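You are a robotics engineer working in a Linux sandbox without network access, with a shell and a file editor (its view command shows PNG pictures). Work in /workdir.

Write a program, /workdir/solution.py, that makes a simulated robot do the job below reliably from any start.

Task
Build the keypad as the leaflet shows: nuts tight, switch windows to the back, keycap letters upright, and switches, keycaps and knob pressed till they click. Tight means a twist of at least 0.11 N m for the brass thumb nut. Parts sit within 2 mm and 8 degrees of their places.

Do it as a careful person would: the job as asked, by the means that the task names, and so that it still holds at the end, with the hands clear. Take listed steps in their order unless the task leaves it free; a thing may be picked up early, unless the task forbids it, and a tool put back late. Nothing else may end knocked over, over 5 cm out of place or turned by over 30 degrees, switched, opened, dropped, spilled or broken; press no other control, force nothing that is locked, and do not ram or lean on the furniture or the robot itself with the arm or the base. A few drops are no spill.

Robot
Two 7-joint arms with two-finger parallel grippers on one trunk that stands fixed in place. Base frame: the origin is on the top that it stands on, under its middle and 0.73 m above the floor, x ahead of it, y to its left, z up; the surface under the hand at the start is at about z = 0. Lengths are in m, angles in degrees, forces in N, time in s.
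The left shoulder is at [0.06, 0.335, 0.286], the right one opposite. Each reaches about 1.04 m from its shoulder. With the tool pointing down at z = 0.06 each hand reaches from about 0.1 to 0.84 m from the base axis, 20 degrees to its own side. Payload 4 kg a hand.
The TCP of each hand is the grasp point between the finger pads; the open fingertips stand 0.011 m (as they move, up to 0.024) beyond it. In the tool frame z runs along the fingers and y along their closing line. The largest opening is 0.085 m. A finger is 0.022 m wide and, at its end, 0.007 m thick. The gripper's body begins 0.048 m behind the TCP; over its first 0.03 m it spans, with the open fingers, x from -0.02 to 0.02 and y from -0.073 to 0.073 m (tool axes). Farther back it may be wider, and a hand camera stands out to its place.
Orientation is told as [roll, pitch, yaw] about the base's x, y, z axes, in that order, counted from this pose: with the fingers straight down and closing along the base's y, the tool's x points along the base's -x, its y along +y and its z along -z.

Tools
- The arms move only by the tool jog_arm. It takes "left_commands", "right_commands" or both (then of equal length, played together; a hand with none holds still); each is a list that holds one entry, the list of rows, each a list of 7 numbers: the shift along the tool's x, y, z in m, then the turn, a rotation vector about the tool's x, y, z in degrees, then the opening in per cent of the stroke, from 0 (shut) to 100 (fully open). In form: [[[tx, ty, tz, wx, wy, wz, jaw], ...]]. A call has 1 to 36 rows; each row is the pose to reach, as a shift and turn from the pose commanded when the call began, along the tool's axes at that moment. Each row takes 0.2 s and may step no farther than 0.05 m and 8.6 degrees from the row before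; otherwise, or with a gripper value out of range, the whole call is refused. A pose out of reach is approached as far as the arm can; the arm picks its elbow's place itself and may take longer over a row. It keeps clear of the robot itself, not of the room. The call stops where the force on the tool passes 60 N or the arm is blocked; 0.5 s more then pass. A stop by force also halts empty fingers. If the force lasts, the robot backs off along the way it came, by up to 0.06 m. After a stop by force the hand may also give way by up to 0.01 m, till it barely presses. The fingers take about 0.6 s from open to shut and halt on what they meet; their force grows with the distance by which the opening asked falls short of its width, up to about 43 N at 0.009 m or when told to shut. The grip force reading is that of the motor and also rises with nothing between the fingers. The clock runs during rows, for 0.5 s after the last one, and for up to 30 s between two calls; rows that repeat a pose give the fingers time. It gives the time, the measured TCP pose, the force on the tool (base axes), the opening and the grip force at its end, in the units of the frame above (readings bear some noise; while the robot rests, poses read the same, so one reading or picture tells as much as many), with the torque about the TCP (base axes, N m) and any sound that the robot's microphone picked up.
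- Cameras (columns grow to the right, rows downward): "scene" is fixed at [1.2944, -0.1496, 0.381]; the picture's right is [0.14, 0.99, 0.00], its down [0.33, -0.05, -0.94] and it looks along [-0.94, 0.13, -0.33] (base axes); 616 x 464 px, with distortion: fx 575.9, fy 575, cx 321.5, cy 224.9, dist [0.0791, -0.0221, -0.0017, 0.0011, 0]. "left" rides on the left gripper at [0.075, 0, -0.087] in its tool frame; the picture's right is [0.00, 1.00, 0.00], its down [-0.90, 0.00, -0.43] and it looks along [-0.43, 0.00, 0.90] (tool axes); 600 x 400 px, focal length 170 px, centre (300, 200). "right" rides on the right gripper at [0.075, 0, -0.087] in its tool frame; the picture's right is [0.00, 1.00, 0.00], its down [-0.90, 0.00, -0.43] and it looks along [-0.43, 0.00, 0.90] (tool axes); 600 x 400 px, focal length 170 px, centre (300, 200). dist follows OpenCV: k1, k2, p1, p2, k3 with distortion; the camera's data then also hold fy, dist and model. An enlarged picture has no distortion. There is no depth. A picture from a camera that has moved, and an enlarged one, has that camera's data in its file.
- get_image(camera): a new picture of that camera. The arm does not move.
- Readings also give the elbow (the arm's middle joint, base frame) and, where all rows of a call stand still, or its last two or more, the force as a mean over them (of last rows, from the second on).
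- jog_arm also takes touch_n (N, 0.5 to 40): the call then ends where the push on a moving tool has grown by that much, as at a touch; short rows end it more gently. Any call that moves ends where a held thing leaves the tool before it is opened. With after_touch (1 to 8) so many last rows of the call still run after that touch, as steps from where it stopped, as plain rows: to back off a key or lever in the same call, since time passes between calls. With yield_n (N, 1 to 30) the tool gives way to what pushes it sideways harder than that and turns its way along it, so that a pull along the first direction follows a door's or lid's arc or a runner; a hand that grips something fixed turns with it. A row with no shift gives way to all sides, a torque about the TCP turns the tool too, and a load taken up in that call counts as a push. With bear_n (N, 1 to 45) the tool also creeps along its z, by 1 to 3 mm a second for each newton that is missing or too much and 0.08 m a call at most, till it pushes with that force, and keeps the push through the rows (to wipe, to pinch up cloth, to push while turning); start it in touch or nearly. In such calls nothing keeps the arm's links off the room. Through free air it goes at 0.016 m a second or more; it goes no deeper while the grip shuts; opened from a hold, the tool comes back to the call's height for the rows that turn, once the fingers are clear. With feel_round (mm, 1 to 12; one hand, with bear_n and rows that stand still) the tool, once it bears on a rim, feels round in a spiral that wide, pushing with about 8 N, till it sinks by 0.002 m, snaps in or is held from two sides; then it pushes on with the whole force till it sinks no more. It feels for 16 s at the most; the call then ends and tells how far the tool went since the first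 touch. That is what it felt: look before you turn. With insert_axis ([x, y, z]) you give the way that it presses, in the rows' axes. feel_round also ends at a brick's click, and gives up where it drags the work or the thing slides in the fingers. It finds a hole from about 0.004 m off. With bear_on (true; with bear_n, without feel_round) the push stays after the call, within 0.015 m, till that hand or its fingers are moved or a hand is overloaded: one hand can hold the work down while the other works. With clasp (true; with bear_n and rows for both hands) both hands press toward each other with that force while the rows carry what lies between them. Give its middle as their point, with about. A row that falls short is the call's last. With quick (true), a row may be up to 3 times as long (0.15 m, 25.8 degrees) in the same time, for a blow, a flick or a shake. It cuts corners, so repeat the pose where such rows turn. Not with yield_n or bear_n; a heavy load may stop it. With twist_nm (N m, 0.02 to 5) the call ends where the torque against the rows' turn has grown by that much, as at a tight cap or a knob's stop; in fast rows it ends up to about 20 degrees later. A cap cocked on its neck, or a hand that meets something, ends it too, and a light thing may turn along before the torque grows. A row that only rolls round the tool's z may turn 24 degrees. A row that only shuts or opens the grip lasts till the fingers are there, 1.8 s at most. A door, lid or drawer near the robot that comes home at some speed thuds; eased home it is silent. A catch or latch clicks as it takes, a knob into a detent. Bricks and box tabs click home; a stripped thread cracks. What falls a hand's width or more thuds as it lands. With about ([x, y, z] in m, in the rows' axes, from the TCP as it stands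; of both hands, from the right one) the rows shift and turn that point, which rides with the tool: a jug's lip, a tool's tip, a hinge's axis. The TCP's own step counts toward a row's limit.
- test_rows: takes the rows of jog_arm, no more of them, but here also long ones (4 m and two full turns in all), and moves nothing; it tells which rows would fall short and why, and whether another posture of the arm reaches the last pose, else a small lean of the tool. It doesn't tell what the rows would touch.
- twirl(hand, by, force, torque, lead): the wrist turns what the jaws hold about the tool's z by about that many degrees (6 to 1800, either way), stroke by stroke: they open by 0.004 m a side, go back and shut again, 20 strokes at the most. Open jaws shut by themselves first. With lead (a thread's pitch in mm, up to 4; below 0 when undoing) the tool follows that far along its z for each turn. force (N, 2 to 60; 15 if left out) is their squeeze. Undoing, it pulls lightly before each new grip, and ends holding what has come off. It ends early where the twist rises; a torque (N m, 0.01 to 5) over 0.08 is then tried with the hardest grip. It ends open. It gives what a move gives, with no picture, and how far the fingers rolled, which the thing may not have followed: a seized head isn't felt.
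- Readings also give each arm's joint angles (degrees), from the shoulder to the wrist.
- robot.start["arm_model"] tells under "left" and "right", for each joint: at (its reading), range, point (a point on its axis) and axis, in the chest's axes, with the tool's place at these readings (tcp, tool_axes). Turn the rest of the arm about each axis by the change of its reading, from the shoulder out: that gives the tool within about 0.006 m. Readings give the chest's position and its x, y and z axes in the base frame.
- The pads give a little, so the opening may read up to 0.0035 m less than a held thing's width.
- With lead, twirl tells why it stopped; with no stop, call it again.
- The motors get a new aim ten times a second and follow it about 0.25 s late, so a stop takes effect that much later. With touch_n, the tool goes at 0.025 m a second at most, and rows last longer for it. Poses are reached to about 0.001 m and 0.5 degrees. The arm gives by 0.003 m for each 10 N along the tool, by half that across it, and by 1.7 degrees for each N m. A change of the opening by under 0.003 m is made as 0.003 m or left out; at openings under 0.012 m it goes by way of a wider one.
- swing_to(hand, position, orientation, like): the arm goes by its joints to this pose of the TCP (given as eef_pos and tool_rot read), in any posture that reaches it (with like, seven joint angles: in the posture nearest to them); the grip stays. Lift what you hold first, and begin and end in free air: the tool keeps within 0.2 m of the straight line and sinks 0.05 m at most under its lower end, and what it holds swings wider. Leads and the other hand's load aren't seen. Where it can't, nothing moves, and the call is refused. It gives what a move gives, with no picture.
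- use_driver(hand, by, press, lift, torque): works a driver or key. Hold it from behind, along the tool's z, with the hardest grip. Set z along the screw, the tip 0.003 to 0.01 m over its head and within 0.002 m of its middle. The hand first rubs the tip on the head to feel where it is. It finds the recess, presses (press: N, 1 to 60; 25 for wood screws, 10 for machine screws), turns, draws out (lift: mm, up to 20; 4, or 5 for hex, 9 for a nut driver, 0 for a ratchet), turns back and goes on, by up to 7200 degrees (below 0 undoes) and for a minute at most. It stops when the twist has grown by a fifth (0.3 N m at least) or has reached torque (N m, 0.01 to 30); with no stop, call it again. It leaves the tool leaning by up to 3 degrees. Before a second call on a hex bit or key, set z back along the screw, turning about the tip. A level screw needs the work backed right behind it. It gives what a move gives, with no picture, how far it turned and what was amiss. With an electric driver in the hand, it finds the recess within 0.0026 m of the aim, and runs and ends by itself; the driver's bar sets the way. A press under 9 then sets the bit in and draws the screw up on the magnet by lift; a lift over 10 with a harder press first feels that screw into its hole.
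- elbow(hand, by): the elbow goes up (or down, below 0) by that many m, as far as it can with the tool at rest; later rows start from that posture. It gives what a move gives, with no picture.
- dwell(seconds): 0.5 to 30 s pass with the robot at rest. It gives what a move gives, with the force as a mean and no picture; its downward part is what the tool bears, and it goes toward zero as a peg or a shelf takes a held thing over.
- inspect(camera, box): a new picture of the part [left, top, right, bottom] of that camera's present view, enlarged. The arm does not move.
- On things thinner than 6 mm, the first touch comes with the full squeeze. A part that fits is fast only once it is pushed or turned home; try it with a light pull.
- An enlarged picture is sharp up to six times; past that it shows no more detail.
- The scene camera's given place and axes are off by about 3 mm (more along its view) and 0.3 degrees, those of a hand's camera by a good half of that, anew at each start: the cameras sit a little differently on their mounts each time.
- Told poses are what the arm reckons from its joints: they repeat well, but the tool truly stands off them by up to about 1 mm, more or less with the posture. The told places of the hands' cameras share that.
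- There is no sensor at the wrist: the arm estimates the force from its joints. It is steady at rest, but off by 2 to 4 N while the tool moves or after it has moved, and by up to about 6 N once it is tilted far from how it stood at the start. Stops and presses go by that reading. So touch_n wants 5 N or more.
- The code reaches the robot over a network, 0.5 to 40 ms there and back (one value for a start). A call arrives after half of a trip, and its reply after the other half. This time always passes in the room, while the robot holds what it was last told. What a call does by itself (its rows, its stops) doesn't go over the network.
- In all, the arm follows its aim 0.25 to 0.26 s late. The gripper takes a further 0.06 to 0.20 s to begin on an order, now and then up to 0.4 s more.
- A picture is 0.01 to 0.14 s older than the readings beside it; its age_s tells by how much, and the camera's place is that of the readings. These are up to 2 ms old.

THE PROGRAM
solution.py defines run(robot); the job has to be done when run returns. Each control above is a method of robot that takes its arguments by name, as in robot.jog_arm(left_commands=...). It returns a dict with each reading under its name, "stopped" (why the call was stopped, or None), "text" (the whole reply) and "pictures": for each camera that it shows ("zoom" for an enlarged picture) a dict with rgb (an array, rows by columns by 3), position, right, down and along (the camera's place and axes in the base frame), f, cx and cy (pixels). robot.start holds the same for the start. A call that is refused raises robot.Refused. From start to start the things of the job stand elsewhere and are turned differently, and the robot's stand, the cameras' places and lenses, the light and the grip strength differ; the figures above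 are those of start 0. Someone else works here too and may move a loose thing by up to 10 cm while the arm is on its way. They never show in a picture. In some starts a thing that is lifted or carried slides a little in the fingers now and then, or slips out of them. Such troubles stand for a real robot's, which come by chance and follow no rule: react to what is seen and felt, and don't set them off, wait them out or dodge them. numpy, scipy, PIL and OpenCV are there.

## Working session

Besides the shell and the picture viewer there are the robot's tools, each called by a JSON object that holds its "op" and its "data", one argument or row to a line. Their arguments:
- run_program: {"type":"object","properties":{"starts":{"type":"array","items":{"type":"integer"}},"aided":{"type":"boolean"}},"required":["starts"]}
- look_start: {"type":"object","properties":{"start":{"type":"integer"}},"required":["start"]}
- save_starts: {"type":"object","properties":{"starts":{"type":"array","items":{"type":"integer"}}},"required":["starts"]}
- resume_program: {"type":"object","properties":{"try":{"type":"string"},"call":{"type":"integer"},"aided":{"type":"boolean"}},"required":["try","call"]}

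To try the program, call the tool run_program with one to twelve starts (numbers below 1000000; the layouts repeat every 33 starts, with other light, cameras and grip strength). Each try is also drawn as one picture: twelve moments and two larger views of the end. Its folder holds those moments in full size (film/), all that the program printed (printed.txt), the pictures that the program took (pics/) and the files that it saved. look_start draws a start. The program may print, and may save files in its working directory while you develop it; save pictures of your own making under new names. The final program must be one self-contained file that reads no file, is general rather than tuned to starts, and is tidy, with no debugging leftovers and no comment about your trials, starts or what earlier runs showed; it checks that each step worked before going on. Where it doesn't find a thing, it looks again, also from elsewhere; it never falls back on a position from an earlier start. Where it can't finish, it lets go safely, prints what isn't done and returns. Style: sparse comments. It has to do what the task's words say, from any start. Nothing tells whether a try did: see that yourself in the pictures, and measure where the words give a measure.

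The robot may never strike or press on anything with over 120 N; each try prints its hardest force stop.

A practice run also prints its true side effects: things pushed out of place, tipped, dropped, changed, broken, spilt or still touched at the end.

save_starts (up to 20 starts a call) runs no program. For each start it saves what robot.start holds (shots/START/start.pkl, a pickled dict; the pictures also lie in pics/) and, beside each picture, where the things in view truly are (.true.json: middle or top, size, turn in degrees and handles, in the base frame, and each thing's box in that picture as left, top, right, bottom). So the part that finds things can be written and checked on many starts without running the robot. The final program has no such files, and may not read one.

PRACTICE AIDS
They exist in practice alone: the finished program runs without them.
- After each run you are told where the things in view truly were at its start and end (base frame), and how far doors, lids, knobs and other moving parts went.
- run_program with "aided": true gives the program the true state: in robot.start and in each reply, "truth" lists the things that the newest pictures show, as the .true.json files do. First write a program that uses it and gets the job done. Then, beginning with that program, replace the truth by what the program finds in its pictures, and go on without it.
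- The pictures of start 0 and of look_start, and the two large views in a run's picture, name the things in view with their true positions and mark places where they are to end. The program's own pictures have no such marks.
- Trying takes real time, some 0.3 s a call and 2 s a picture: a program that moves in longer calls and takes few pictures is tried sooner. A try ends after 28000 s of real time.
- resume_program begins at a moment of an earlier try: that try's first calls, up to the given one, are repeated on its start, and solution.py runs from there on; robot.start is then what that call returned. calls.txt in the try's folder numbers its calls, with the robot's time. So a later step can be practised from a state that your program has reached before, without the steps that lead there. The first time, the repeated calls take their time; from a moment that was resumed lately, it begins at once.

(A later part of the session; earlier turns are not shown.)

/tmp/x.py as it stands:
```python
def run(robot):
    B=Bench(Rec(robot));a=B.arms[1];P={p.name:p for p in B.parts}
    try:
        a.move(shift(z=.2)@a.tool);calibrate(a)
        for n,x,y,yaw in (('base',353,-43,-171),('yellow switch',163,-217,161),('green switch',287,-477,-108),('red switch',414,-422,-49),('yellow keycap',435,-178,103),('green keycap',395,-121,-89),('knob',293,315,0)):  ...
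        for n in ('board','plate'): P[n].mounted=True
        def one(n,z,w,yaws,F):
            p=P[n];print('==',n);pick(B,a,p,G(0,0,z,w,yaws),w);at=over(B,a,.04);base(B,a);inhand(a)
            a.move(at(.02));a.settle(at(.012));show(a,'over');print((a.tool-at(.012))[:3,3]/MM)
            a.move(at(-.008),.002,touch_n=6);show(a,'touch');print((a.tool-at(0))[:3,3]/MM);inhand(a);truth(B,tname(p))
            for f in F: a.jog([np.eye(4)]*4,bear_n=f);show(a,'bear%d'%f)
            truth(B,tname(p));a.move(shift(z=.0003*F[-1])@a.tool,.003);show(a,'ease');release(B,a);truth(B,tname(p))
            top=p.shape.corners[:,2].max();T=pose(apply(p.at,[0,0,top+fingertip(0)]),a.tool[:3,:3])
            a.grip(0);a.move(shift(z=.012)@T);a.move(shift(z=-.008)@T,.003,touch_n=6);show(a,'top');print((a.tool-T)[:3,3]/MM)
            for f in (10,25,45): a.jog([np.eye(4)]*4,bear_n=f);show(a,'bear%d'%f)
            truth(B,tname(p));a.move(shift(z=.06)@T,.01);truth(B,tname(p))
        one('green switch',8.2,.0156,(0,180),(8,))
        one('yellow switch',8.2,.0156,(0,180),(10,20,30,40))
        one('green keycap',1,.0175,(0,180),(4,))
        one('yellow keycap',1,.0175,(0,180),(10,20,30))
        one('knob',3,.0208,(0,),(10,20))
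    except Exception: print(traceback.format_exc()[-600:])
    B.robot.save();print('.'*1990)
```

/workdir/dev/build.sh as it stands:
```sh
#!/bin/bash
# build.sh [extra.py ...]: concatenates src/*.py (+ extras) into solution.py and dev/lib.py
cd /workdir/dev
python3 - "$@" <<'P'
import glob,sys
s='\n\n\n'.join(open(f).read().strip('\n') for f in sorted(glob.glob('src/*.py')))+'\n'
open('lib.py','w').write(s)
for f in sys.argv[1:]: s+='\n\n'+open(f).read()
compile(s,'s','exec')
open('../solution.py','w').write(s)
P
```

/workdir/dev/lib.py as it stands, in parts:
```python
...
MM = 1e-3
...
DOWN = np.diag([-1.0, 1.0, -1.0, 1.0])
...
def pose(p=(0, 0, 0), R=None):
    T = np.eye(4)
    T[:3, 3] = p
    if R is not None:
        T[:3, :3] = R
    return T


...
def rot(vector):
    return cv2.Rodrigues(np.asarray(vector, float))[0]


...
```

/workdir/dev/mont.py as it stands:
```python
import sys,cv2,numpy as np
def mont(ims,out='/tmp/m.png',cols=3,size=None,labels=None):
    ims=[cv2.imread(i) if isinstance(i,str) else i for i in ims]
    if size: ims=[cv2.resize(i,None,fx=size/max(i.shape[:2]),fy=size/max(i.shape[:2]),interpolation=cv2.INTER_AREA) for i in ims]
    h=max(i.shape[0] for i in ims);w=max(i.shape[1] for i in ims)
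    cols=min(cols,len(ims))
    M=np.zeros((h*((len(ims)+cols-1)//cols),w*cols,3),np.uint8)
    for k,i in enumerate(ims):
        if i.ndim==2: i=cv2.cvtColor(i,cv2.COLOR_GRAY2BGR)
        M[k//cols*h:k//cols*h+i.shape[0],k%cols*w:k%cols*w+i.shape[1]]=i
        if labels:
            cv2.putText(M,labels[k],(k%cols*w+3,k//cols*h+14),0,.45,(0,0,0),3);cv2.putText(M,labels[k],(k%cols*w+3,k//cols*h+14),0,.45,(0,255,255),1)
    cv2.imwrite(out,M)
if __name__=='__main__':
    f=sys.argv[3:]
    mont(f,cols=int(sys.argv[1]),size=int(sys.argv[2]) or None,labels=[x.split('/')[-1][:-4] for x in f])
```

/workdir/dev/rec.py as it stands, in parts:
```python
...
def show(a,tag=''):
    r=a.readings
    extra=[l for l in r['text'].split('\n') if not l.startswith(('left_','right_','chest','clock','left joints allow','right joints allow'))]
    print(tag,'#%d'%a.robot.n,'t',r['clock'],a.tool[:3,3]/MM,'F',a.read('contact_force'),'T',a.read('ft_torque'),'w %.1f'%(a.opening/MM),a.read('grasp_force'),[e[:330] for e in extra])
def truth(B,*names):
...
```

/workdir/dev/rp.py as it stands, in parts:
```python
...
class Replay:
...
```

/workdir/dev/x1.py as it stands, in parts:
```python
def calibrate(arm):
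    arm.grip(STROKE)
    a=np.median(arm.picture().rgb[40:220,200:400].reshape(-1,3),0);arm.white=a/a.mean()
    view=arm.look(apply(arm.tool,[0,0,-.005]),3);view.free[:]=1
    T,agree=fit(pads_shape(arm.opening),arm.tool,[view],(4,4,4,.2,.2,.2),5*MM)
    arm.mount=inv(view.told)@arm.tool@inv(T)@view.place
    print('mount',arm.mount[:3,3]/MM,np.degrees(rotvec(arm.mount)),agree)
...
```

{"op": "resume_program", "data": {
  "try": "014_start31",
  "call": 137,
  "aided": true
}}

```text
start 31: the program ran to its end; ended at 331 s after 51 calls; force stops 0; side effects: none; picture: runs/019_start31/film.png
truly, at the start (base frame, m): keypad base middle [0.357, -0.041, 0.016], turned -170.0 degrees; keypad circuit board middle [0.172, 0.272, 0.01], turned 72.0 degrees; switch plate middle [0.392, 0.159, 0.019], turned -94.0 degrees; brass thumb nut middle [0.487, 0.298, 0.006], turned -175.0 degrees; brass thumb nut middle [0.214, -0.048, 0.006], turned -96.0 degrees; yellow key switch middle [0.163, -0.217, 0.009], turned 161.0 degrees; red key switch middle [0.414, -0.422, 0.009], turned -49.0 degrees; green key switch middle [0.287, -0.477, 0.009], turned -108.0 degrees; blue key switch middle [0.145, -0.03, 0.009], turned 50.0 degrees; purple key switch middle [0.375, 0.029, 0.009], turned -77.0 degrees; yellow keycap middle [0.435, -0.178, 0.005], turned 103.0 degrees; red keycap middle [0.413, -0.302, 0.005], turned -47.0 degrees; green keycap middle [0.395, -0.121, 0.005], turned -89.0 degrees; blue keycap middle [0.215, -0.267, 0.005], turned -97.0 degrees; purple keycap middle [0.447, -0.113, 0.005], turned 168.0 degrees; volume knob middle [0.293, 0.315, 0.008], turned -105.0 degrees
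truly, at the end (base frame, m): keypad base middle [0.353, -0.043, 0.016], turned -171.0 degrees; keypad circuit board middle [0.353, -0.043, 0.024], turned -171.0 degrees; switch plate middle [0.353, -0.043, 0.018], turned -171.0 degrees; brass thumb nut middle [0.487, 0.298, 0.006], turned -175.0 degrees; brass thumb nut middle [0.277, -0.063, 0.027], turned 100.0 degrees; yellow key switch middle [0.163, -0.217, 0.009], turned 161.0 degrees; red key switch middle [0.414, -0.422, 0.009], turned -49.0 degrees; green key switch middle [0.368, -0.031, 0.022], turned -171.0 degrees; blue key switch middle [0.145, -0.03, 0.009], turned 50.0 degrees; purple key switch middle [0.375, 0.029, 0.009], turned -77.0 degrees; yellow keycap middle [0.435, -0.178, 0.005], turned 103.0 degrees; red keycap middle [0.413, -0.302, 0.005], turned -47.0 degrees; green keycap middle [0.395, -0.121, 0.005], turned -89.0 degrees; blue keycap middle [0.215, -0.267, 0.005], turned -97.0 degrees; purple keycap middle [0.447, -0.113, 0.005], turned 168.0 degrees; volume knob middle [0.293, 0.315, 0.008], turned -105.0 degrees
^^^^^^^^^^^^^^^^^^^^^^^^^^^^^^
  File "solution.py", line 959, in one
    p=P[n];print('==',n);pick(B,a,p,G(0,0,z,w,yaws),w);at=over(B,a,.04);base(B,a);inhand(a)
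                         ~~~~^^^^^^^^^^^^^^^^^^^^^^^^^
  File "solution.py", line 934, in pick
    B.travel(a,up@T,a.reach(up@T,T)[1]);measure(a,p);T=p.at@G
    ~~~~~~~~^^^^^^^^^^^^^^^^^^^^^^^^^^^
  File "solution.py", line 849, in travel
    raise Trouble(f"the {arm.name} arm has no free way")
<run_path>.Trouble: the right arm has no free way

......................................................................................................................................................................................................................................................................................................................................................................................................................................................................................................................................................................................................................................................................................................................................................................................................................................................................................................................................................................................................................................................................................................................................................................................................................................................................................................................................................................................................................................................................................................................................................................................................................................................................................................................................................................................................................................................................................................................................................................................................................................................................
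```

```bash
cd /workdir; head -c -1990 runs/019_*/printed.txt | sed 's/ T \[[^]]*\]//; s/stopped in row.*tool got/TOUCH/' | grep -v '^at \|^meas\|^base by\|^over' | cut -c1-200
```

```text
mount [0.91 2.05 4.33] [0.01 0.01 0.06] 1.0
== green switch
grip #13 t 301.7 [ 286.7 -476.8   32.6] F [-0.5  0.1  0.9] w 14.0 30.2 []
inhand green switch [ 0.05 -0.24 -0.27] [-0.21  0.26  0.33] 0.79
inhand green switch [-0.68 -0.47 -0.15] [ 0.02 -0.55 -0.22] 0.79
[-0.16  0.24  0.19]
touch #24 t 315.8 [369.3 -31.   46.8] F [-1.   0.3  1. ] w 14.0 30.3 ["TOUCH"]
[-0.56  0.14  1.09]
inhand green switch [-0.56  0.29  0.12] [ 0.36 -5.16 -0.24] 0.72
   truth green key switch [0.369, -0.031, 0.023] -171.0 1 [0.014, 0.032]
bear8 #29 t 317.2 [369.4 -30.9  46.7] F [-4.3 -0.6  7.5] w 14.0 30.4 []
   truth green key switch [0.369, -0.031, 0.023] -171.0 1 [0.014, 0.032]
ease #33 t 318.0 [369.4 -30.9  46.7] F [-3.8  0.1  3.7] w 14.0 30.3 []
   truth green key switch [0.369, -0.031, 0.023] -171.0 0 [0.014, 0.032]
top #41 t 325.2 [369.5 -30.2  56. ] F [-1.7 -0.3  0.6] w 0.0 21.3 ["TOUCH"]
[0.2  0.61 0.02]
bear10 #42 t 326.5 [369.7 -29.9  55.5] F [-2.2 -1.6 10.2] w 0.0 20.6 []
bear25 #43 t 327.8 [369.4 -30.4  54.5] F [-6.  -5.7 25.3] w 0.0 21.0 ['heard: snap']
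bear45 #44 t 329.1 [369.4 -30.4  54.3] F [-9.7 -9.5 44.6] w 0.0 20.8 []
   truth green key switch [0.368, -0.031, 0.022] -171.0 0 [0.013, 0.031]
   truth green key switch [0.368, -0.031, 0.022] -171.0 0 [0.013, 0.031]
== yellow switch
, in run
    one('yellow switch',8.2,.0156,(0,180),(10,20,30,40))
    ~~~^^^^^^^^^^^^^^^^^^^^^^^^^^^^^^^^^^^^^^^^^^^^^^^^^
  File "solution.py", line 959, in one
    p=P[n];print('==',n);pick(B,a,p,G(0,0,z,w,yaws),w);at=over(B,a,.04);base(B,a);inhand(a)
                         ~~~~^^^^^^^^^^^^^^^^^^^^^^^^^
  File "solution.py", line 934, in pick
    B.travel(a,up@T,a.reach(up@T,T)[1]);measure(a,p);T=p.at@G
    ~~~~~~~~^^^^^^^^^^^^^^^^^^^^^^^^^^^
  File "solution.py", line 849, in travel
    raise Trouble(f"the {arm.name} arm has no free way")
<run_path>.Trouble: the right arm has no free way

.
```

```bash
cd /workdir/dev; sed -i "s/one('yellow switch',8.2,.0156,(0,180)/one('red switch',8.2,.0156,(90,270)/; s/one('yellow keycap'/one('red keycap'/; s/('yellow keycap',435,-178,103)/('red keycap',413,-302,-47)/; s/;print('.'\*1990)//" /tmp/x.py; sed -i 's/pads_shape(arm.opening)/pads_shape(.0851)/' x1.py;  sed -i 's/\[e\[:330\] for e in extra\]/[e[:200].split(": the force on the tool ch")[0] for e in extra]/; s/,.T.,a.read(.ft_torque.)//' rec.py; bash build.sh rec.py x1.py /tmp/x.py
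```

```text
(no output)
```

{"op": "resume_program", "data": {
  "try": "014_start31",
  "call": 137,
  "aided": true
}}

```text
start 31: the program ran to its end; ended at 505 s after 249 calls; force stops 0; side effects: none; picture: runs/020_start31/film.png
truly, at the start (base frame, m): keypad base middle [0.357, -0.041, 0.016], turned -170.0 degrees; keypad circuit board middle [0.172, 0.272, 0.01], turned 72.0 degrees; switch plate middle [0.392, 0.159, 0.019], turned -94.0 degrees; brass thumb nut middle [0.487, 0.298, 0.006], turned -175.0 degrees; brass thumb nut middle [0.214, -0.048, 0.006], turned -96.0 degrees; yellow key switch middle [0.163, -0.217, 0.009], turned 161.0 degrees; red key switch middle [0.414, -0.422, 0.009], turned -49.0 degrees; green key switch middle [0.287, -0.477, 0.009], turned -108.0 degrees; blue key switch middle [0.145, -0.03, 0.009], turned 50.0 degrees; purple key switch middle [0.375, 0.029, 0.009], turned -77.0 degrees; yellow keycap middle [0.435, -0.178, 0.005], turned 103.0 degrees; red keycap middle [0.413, -0.302, 0.005], turned -47.0 degrees; green keycap middle [0.395, -0.121, 0.005], turned -89.0 degrees; blue keycap middle [0.215, -0.267, 0.005], turned -97.0 degrees; purple keycap middle [0.447, -0.113, 0.005], turned 168.0 degrees; volume knob middle [0.293, 0.315, 0.008], turned -105.0 degrees
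truly, at the end (base frame, m): keypad base middle [0.356, -0.042, 0.016], turned -171.0 degrees; keypad circuit board middle [0.356, -0.041, 0.024], turned -171.0 degrees; switch plate middle [0.356, -0.041, 0.018], turned -170.0 degrees; brass thumb nut middle [0.487, 0.298, 0.006], turned -175.0 degrees; brass thumb nut middle [0.28, -0.062, 0.027], turned 101.0 degrees; yellow key switch middle [0.163, -0.217, 0.009], turned 161.0 degrees; green key switch middle [0.371, -0.029, 0.022], turned -170.0 degrees; blue key switch middle [0.145, -0.03, 0.009], turned 50.0 degrees; purple key switch middle [0.375, 0.029, 0.009], turned -77.0 degrees; yellow keycap middle [0.435, -0.178, 0.005], turned 103.0 degrees; red keycap middle [0.356, -0.051, 0.033], turned -171.0 degrees; green keycap middle [0.34, -0.03, 0.026], turned -3.0 degrees; blue keycap middle [0.215, -0.267, 0.005], turned -97.0 degrees; purple keycap middle [0.447, -0.113, 0.005], turned 168.0 degrees; volume knob middle [0.401, -0.034, 0.031], turned 129.0 degrees; keypad leaflet middle [0.599, -0.022, 0.133], turned -93.0 degrees
 -0.052, 0.035] -171.0 2 [0.03, 0.041]
bear10 #175 t 444.7 [356.9 -51.8  54.8] F [-2.1 -0.7 10.1] w 17.6 31.2 []
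bear20 #176 t 446.0 [357.  -51.8  54.7] F [-3.6 -2.6 19.2] w 17.6 30.8 []
bear30 #177 t 447.3 [357.  -51.8  54.6] F [-5.6 -4.8 30.2] w 17.6 31.1 []
   truth red keycap [0.356, -0.052, 0.035] -171.0 2 [0.029, 0.04]
ease #181 t 448.5 [356.9 -51.7  54.8] F [-2.5 -1.3 12.7] w 17.6 30.9 []
   truth red keycap [0.355, -0.052, 0.034] -172.0 0 [0.029, 0.039]
top #189 t 455.7 [355.1 -52.1  63.2] F [-0.8  1.1  2.4] w 0.0 20.9 ['stopped in row 6 (right hand)']
[ 0.89 -0.12  0.56]
bear10 #190 t 457.0 [355.2 -52.2  62.8] F [-1.1  0.4 10. ] w 0.0 20.9 []
bear25 #191 t 458.3 [355.1 -51.9  61.3] F [-3.1 -3.4 25.3] w 0.0 21.3 ['heard: snap']
bear45 #192 t 459.6 [355.1 -51.7  61.1] F [-6.8 -7.1 45.3] w 0.0 20.5 []
   truth red keycap [0.355, -0.052, 0.033] -172.0 3 [0.027, 0.038]
   truth red keycap [0.355, -0.052, 0.033] -172.0 0 [0.027, 0.038]
== knob
meas knob [293.1  315.57   0.04] -1.06 d [0.1  0.57 0.04] 0.85
at #207 t 474.7 [293.1 315.9  28. ] F [0.  1.3 0.6] w 28.8 0.1 []
grip #208 t 476.0 [293.1 316.   28. ] F [0.1 1.3 0.7] w 20.9 31.3 []
inhand knob [ 0.37  0.56 -0.5 ] [-0.55  1.44  0.08] 0.97
base by plate [356.53 -40.81   1.24] -171.42 0.71
inhand knob [0.31 0.02 0.55] [ 0.2  -2.21 -0.13] 1.00
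over #220 t 487.0 [401.1 -34.7  65.3] F [0.2 1.1 0.1] w 20.9 30.8 []
[-0.09 -0.02  0.25]
touch #221 t 488.7 [401.1 -35.9  59.7] F [-0.7  1.2 -0.3] w 20.9 30.5 ['stopped in row 6 (right hand)']
[-0.09 -1.22  6.65]
inhand knob [-0.42 -0.1  -0.11] [ 0.11  0.57 -0.26] 1.00
   truth volume knob [0.401, -0.036, 0.04] 129.0 1 [0.032, 0.048]
bear10 #226 t 490.1 [401.6 -34.1  51.4] F [-4.3 -2.8 12.5] w 20.9 31.2 []
bear20 #227 t 491.4 [401.5 -34.2  49.7] F [-5.  -3.4 17.4] w 20.9 30.8 ['heard: snap']
   truth volume knob [0.401, -0.034, 0.031] 129.0 0 [0.023, 0.039]
ease #231 t 492.4 [401.5 -34.2  49.7] F [-2.7 -1.4  6. ] w 20.9 31.1 []
   truth volume knob [0.401, -0.034, 0.031] 129.0 0 [0.023, 0.039]
top #239 t 499.5 [401.1 -34.4  62.9] F [-0.1 -1.2  0.1] w 0.0 25.0 ['stopped in row 7 (right hand)']
[-0.62 -0.44 -2.44]
bear10 #240 t 500.8 [401.2 -34.2  62.8] F [-2.1 -2.9 10. ] w 0.0 21.4 []
bear25 #241 t 502.1 [401.3 -34.1  62.7] F [-6.4 -6.8 25.1] w 0.0 21.3 []
bear45 #242 t 503.4 [401.4 -34.   62.5] F [-11.2 -11.   46. ] w 0.0 20.7 []
   truth volume knob [0.401, -0.034, 0.031] 129.0 0 [0.023, 0.039]
   truth volume knob [0.401, -0.034, 0.031] 129.0 0 [0.023, 0.039]
```

```bash
cd /workdir; head -c -1950 runs/020_*/printed.txt | sed -n '/== red sw/,$p' | grep -v '^at \|^meas\|^base by\|^over' | cut -c1-200
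```

```text
== red switch
grip #59 t 341.2 [ 413.6 -422.4   32.8] F [-0.6  0.8  0.5] w 14.0 27.2 []
inhand red switch [-0.38  0.08  0.06] [0.02 0.13 0.14] 0.56
inhand red switch [0.35 0.27 0.18] [-0.24  0.04 -0.11] 0.58
[0.25 0.03 0.14]
touch #71 t 357.8 [352.8 -52.   47.1] F [0.3 0.2 0.5] w 14.0 27.1 ['stopped in row 8 (right hand)']
[ 0.05 -0.47  0.64]
inhand red switch [-1.11 -0.38 -0.04] [-0.28 -5.35 -0.17] 0.50
   truth red key switch [0.352, -0.053, 0.023] -171.0 0 [0.014, 0.032]
bear10 #76 t 359.2 [353.1 -51.8  46.9] F [-0.2 -2.7  9.5] w 14.0 27.6 []
bear20 #77 t 360.5 [352.9 -52.1  45.8] F [-1.8 -4.8 19.1] w 14.0 27.0 ['heard: snap']
bear30 #78 t 361.8 [352.9 -52.1  45.7] F [-3.8 -6.7 30.3] w 14.0 27.3 []
bear40 #79 t 363.1 [352.9 -52.   45.5] F [-5.4 -8.3 39.3] w 14.0 27.6 []
   truth red key switch [0.353, -0.053, 0.022] -171.0 0 [0.013, 0.031]
ease #83 t 364.5 [352.9 -52.   45.6] F [-0.4 -3.3 12.1] w 14.0 27.6 []
   truth red key switch [0.353, -0.053, 0.022] -171.0 0 [0.013, 0.031]
top #91 t 371.4 [352.9 -51.4  55. ] F [-0.5  0.4  0.5] w 0.0 21.5 ['stopped in row 6 (right hand)']
[-0.01  0.4  -0.85]
bear10 #92 t 372.7 [353.  -51.4  54.6] F [-2.5 -1.4 10.6] w 0.0 21.2 []
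bear25 #93 t 374.0 [353.  -51.4  54.5] F [-5.3 -4.  25.1] w 0.0 21.0 []
bear45 #94 t 375.3 [353.  -51.3  54.4] F [-9.1 -7.9 45.3] w 0.0 20.8 []
   truth red key switch [0.353, -0.053, 0.022] -171.0 0 [0.013, 0.031]
   truth red key switch [0.353, -0.053, 0.022] -171.0 0 [0.013, 0.031]
== green keycap
grip #110 t 384.9 [ 394.9 -120.1   26.4] F [-0.7  0.7 -1.2] w 17.3 31.0 []
inhand green keycap [-0.65  0.63  0.52] [-0.05  1.79 -0.07] 0.96
inhand green keycap [-0.09 -0.45  0.22] [ 0.    0.8  -0.11] 0.68
[-0.13  0.47 -0.28]
touch #123 t 398.1 [371.4 -30.1  55.4] F [-1.5 -0.5 -0.4] w 17.3 30.6 ['stopped in row 9 (right hand)']
[ 0.17 -0.43  0.52]
inhand green keycap [ 0.01  0.01 -0.07] [-0.01 -0.19 -0.12] 0.56
   truth green keycap [0.37, -0.03, 0.034] -171.0 3 [0.028, 0.04]
bear4 #128 t 399.4 [371.6 -29.9  55.1] F [-2.5 -1.   5.8] w 17.3 30.8 []
   truth green keycap [0.37, -0.03, 0.034] -171.0 3 [0.028, 0.039]
ease #132 t 400.2 [371.4 -30.2  55.3] F [-0.7  0.6  1.5] w 17.3 30.8 []
   truth green keycap [0.34, -0.034, 0.026] -4.0 180 [0.021, 0.031]
top #140 t 406.9 [369.3 -30.5  55.1] F [0.9 2.1 1.8] w 0.0 20.6 []
[-0.11 -0.01 -7.27]
bear10 #141 t 408.2 [369.3 -30.5  54.7] F [-0.7  0.3  9.4] w 0.0 20.6 []
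bear25 #142 t 409.6 [369.4 -30.5  54.5] F [-2.6 -3.3 25.9] w 0.0 21.1 []
bear45 #143 t 410.9 [369.4 -30.5  54.4] F [-6.6 -7.3 45. ] w 0.0 20.6 []
   truth green keycap [0.34, -0.034, 0.026] -3.0 180 [0.021, 0.031]
   truth green keycap [0.34, -0.034, 0.026] -3.0 180 [0.021, 0.031]
== red keycap
grip #157 t 426.7 [ 412.8 -301.7   25.4] F [-0.2  0.9 -0.7] w 17.6 31.2 []
inhand red keycap [-0.78  0.29  0.56] [ 0.07  1.75 -0.15] 1.00
inhand red keycap [-0.38 -0.33 -0.  ] [ 0.06  0.16 -0.16] 1.00
[ 0.44 -0.5   0.09]
touch #170 t 443.3 [356.6 -51.8  55.1] F [-2.   1.3  0. ] w 17.6 30.7 ['stopped in row 9 (right hand)']
[0.34 0.   1.09]
inhand red keycap [0.36 0.25 0.17] [-0.06  0.34 -0.05] 0.62
   truth red keycap [0.355, -0.052, 0.035] -171.0 2 [0.03, 0.041]
bear10 #175 t 444.7 [356.9 -51.8  54.8] F [-2.1 -0.7 10.1] w 17.6 31.2 []
bear20 #176 t 446.0 [357.  -51.8  54.7] F [-3.6 -2.6 19.2] w 17.6 30.8 []
bear30 #177 t 447.3 [357.  -51.8  54.6] F [-5.6 -4.8 30.2] w 17.6 31.1 []
   truth red keycap [0.356, -0.052, 0.035] -171.0 2 [0.029, 0.04]
ease #181 t 448.5 [356.9 -51.7  54.8] F [-2.5 -1.3 12.7] w 17.6 30.9 []
   truth red keycap [0.355, -0.052, 0.034] -172.0 0 [0.029, 0.039]
top #189 t 455.7 [355.1 -52.1  63.2] F [-0.8  1.1  2.4] w 0.0 20.9 ['stopped in row 
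```

```bash
cd /workdir/dev; python3 rp.py 20 119 137 | cut -c1-200; grep 'base by' ../runs/020*/printed.txt; python3 - <<'E'
from rp import *
from mont import mont
R=Replay(20)
I=lambda n:cv2.imread(R.files[n-1])
Z=lambda n:cv2.resize(I(n)[180:280,225:375],None,fx=4,fy=4,interpolation=cv2.INTER_CUBIC)
mont([I(25),I(72),I(124),Z(131),Z(137),I(171)])
E
```

```text
119 jog_a r 393.7 [ 0.2 -0.8  7.6 -0.1 -0.  -0.1  5.5] -> [371.2 -29.1  66.7] F [-0.1, 0.1, -0.6] w17.3
120 jog_a r 394.4 [-0.1  0.6 -0.2 -0.1 -0.  -0.   5.5] -> [371.4 -29.   67. ] F [-0.1, 0.2, -0.5] w17.3
121 jog_a r 395.1 [-0.3  0.6  0.1 -0.1 -0.  -0.   5.5] -> [371.1 -30.5  67.8] F [-1.1, 0.4, -1.4] w17.3
122 jog_a r 395.8 [ 0.3 -0.8  0.9 -0.  -0.   0.5  5.5] -> [371.1 -29.2  66.6] F [0.0, 0.6, -1.6] w17.3
123 jog_a r 398.1 [ 1.1  0.5 19.7 -0.1 -0.  -0.   5.5] touch_n=6 -> [371.4 -30.1  55.4] F [-1.5, -0.5, -0.4] w17.3 stopped in row 9 (right hand): the force on the tool changed by as much as was asked;
124 287_zoom.png r | 125 288_scene.png s | 126 289_left.png l | 127 290_right.png r | 128 jog_a r 399.4 [0.  0.  0.  0.  0.  0.  5.5] bear_n=4 -> [371.6 -29.9  55.1] F [-2.5, -1.0, 5.8] w17.3
129 292_scene.png s | 130 293_left.png l | 131 294_right.png r | 132 jog_a r 400.2 [-0.1  0.  -1.2  0.   0.   0.   5.5] -> [371.4 -30.2  55.3] F [-0.7, 0.6, 1.5] w17.3
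133 jog_a r 401.3 [ 0.   0.   0.   0.   0.   0.  24.3] -> [371.1 -30.3  53.6] F [-1.5, -0.4, -0.5] w23.9
134 jog_a r 402.8 [ -2.6   0.2 -49.9   0.    0.    0.   24.3] -> [371.  -30.6 103.9] F [0.2, 1.0, -1.6] w23.9
135 298_scene.png s | 136 299_left.png l | 137 300_right.png r | 
base by plate [353.47 -42.89   0.65] -171.14 0.98
base by plate [353.53 -42.07   0.67] -171.19 0.89
base by plate [354.2  -42.48   0.63] -171.18 0.84
base by plate [354.95 -42.22   0.97] -171.24 0.66
base by plate [356.53 -40.81   1.24] -171.42 0.71Traceback (most recent call last):
  File "<stdin>", line 6, in <module>
  File "<stdin>", line 4, in <lambda>
KeyError: 24
```

View /tmp/m.png

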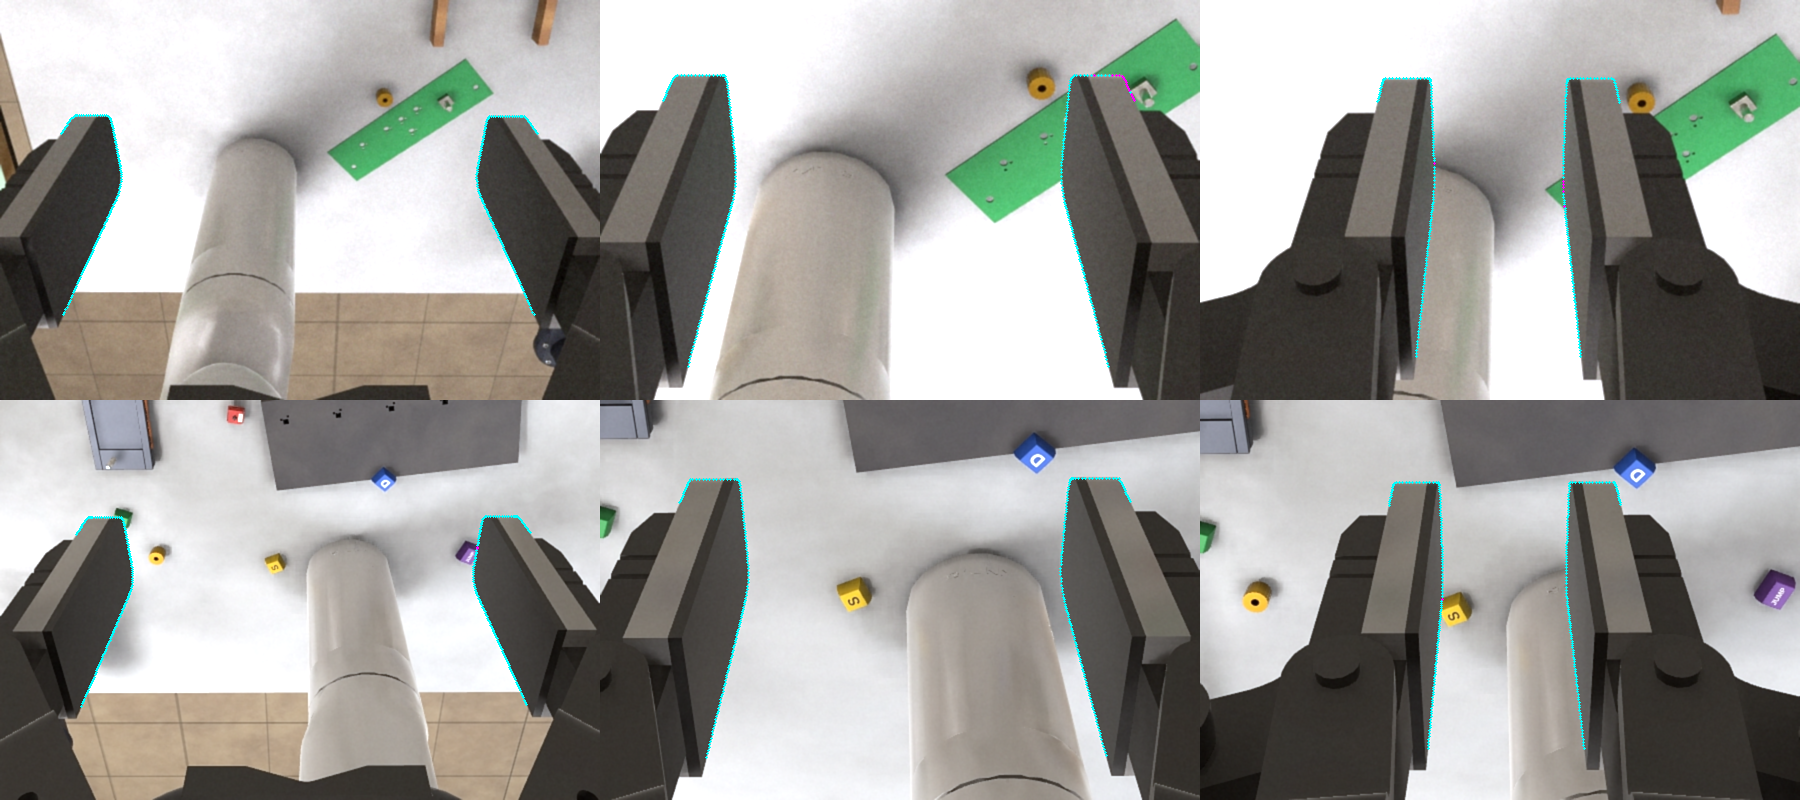

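```bash
cd /workdir/dev; rm /tmp/m.png; python3 - <<'E'
from rp import *
from mont import mont
R=Replay(20)
I=lambda n:cv2.imread(R.files[n-1])[50:350,100:500]
Z=lambda n:cv2.resize(cv2.imread(R.files[n-1])[175:250,250:350],None,fx=4,fy=4,interpolation=cv2.INTER_CUBIC)
mont([I(72),I(124),I(171),Z(131),Z(137),I(222)])
E
```

```text
(no output)
```

View /tmp/m.png

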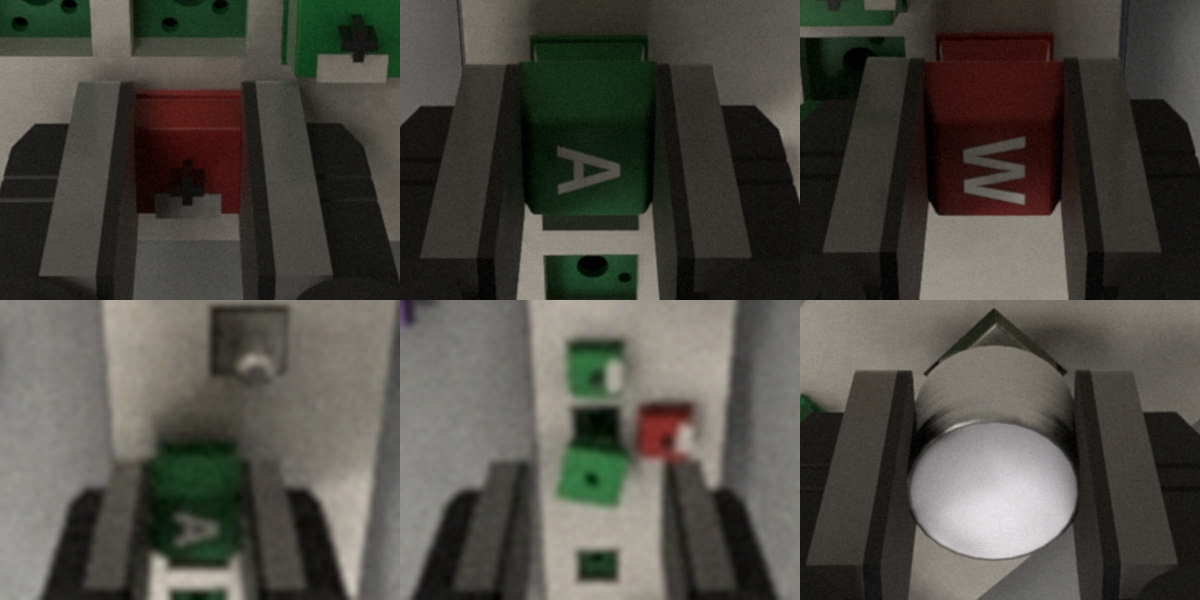

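```bash
cd /workdir/dev
python3 - <<'E'
from rp import *
from lib import *
def Tof(p,r): return pose(p,Rotation.from_euler('xyz',r,degrees=True).as_matrix())@DOWN
for n in (14,20):
  aim=None
  for i,(name,k,r) in enumerate(Replay(n).log):
    if name=='swing_to' and k['hand']=='right':
        aim=Tof(k['position'],k['orientation']);print('\nS',((np.array(r['right_eef_pos'])-aim[:3,3])/MM).round(1),end='')
    elif name=='jog_arm' and 'right_commands' in k and aim is not None:
        row=np.array(k['right_commands'][0][-1]);aim=aim@pose(row[:3],rot(np.radians(row[3:6])))
        if not row[:6].any() and 'bear_n' not in k: continue
        print(' ','T' if r['stopped'] else 'B' if 'bear_n' in k else '%d'%round(row[2]/MM),((np.array(r['right_eef_pos'])-aim[:3,3])/MM).round(1),end='')
        if 'bear_n' in k: aim=None
    elif name=='twirl': aim=None
E
```

```text
S [ 0.6  0.2 -0.7]
S [ 0.1  0.3 -0.7]  46 [ 0.3 -0.4 -0.4]  8 [-0.3  0.2 -0.1]  0 [0.1 0.1 0. ]  0 [-0.2  0.1 -0.3]  0 [-0.4  0.3  0.4]  -55 [-0.2 -0.1  0.2]
S [0.2 0.1 0.3]  14 [-0.1  0.5  0.3]  7 [-0.4 -0.3 -0.2]  -1 [ 0.1 -0.3 -0.7]  0 [-0.1  0.5 -0.3]  0 [-0.2 -0.2  0.1]  22 [ 0.3 -0.1  3.3]  -50 [-0.  -0.3  0.4]
S [-0.1 -0.1  0.2]  47 [ 0.1 -0.1 -0.4]  8 [-0.  -0.4  0.3]  1 [-0.5 -0.3 -0.2]  -1 [-0.  -0.3 -0.7]  -1 [-0.1  0.7  0.1]  -54 [-0.   0.6  0.5]
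S [-0.2 -0.3 -0.2]  16 [ 0.  -0.  -0.7]  6 [ 0.   0.  -0.2]  1 [ 0.4 -0.2  0.3]  0 [ 0.2 -0.   1.1]  1 [-0.1  0.2 -0.4]  19 [-0.1  0.2  2.4]  -50 [-0.7  0.1  0.2]
S [-0.6  0.3  0.1]  47 [ 0.1 -0.4 -0.2]  8 [-0.4 -0.2 -0.5]  0 [ 0.1 -0.2 -0.3]  0 [ 0.4 -0.4 -0.3]  0 [-0.   0.3 -0.1]  -55 [-0.6 -0.1 -0.2]
S [-0.1  0.3 -0.6]  20 [-0.8 -0.6  0. ]  7 [0.2 0.4 0.2]  0 [-0.3 -0.3 -0. ]  0 [-0.2 -0.4 -0. ]  T [-0.1 -0.2  3.2]
S [ 0.2 -0.2 -0.1]  47 [ 0.1  0.1 -0.6]  8 [-0.3  0.4 -0.3]  0 [0.2 0.1 0.5]  1 [ 0.1  0.3 -0.2]  -1 [ 0.7 -0.2  0.4]  -55 [-0.3 -0.4  0.7]
S [-0.3  0.1  0. ]  19 [-0.3 -0.6 -0.4]  8 [-0.2  0.2 -0.2]  0 [ 0.4 -0.3  0.1]  0 [-0.7 -0.1  0. ]  0 [0.1 0.4 0.1]  T [-0.6  0.2  9.5]  B [-0.3  0.3  9.3]
S [ 0.1 -0.5  0.3]  47 [-0.3 -0.2 -0.2]  8 [-0.6 -0.2 -0.1]  -55 [-0.4 -0.3  0.4]
S [-0.5 -0.2  0.1]  20 [ 0.1 -0.5 -0.3]  8 [-0.3  0.2 -0.1]  0 [0.  0.3 0.1]  0 [0.3 0.3 0.3]  T [ 0.3 -0.3  8.9]  B [ 0.6 -0.1  8.7]
S [-0.2 -0.2 -0.6]  46 [0.4 0.1 0.1]  9 [-0.6 -0.  -0.8]  -1 [ 0.  -0.  -0.6]  0 [ 0.7 -0.2 -0.6]  0 [ 0.2 -0.1  0.2]  -54 [-0.1  0.2 -0.2]
S [-0.5  0.1 -0. ]  20 [-0.2 -0.7 -0.4]  8 [-0.2 -0.1 -0.6]  0 [-0.1  0.6 -0.5]  0 [-0.2 -0.3  0.4]  1 [-0.3  0.2  0.2]  T [-0.2 -0.1  8.7]  B [0.  0.1 8.4]
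S [-0.  -0.3  0.2]  47 [-0.3 -0.3 -0.5]  7 [-0.   0.1  0.2]  1 [-0.2  0.4  0.1]  -55 [-0.1 -0.3 -0.1]
S [ 0.1 -0.8 -0.5]  19 [ 0.1 -0.1 -0.4]  8 [-0.2 -0.3 -0. ]  0 [0.  0.1 0.1]  0 [-0.5 -0.1 -0.1]  0 [-0.1 -0.6 -0.1]  T [ 0.3 -0.5  9. ]  B [ 0.6 -0.5  8.7]
S [ 0.1 -0.3 -0.3]  47 [ 0.3 -0.1  0.3]  9 [-0.5  0.1  0.3]  0 [0.3 0.  0. ]  0 [-0.5 -0.5 -0.3]  0 [-0.5 -0.1  0.3]  -54 [ 0.  -0.2  0.4]
S [ 0.  -0.2  0.3]  19 [ 0.1 -0.   0.2]  8 [-0.3 -0.6 -0.7]  -1 [ 0.1 -0.1 -0.5]  0 [ 0.2 -0.1 -0.1]  0 [ 0.1 -0.1  0.1]  T [-0.  -1.3 14.8]  B [0.5 0.5 6.5]
```

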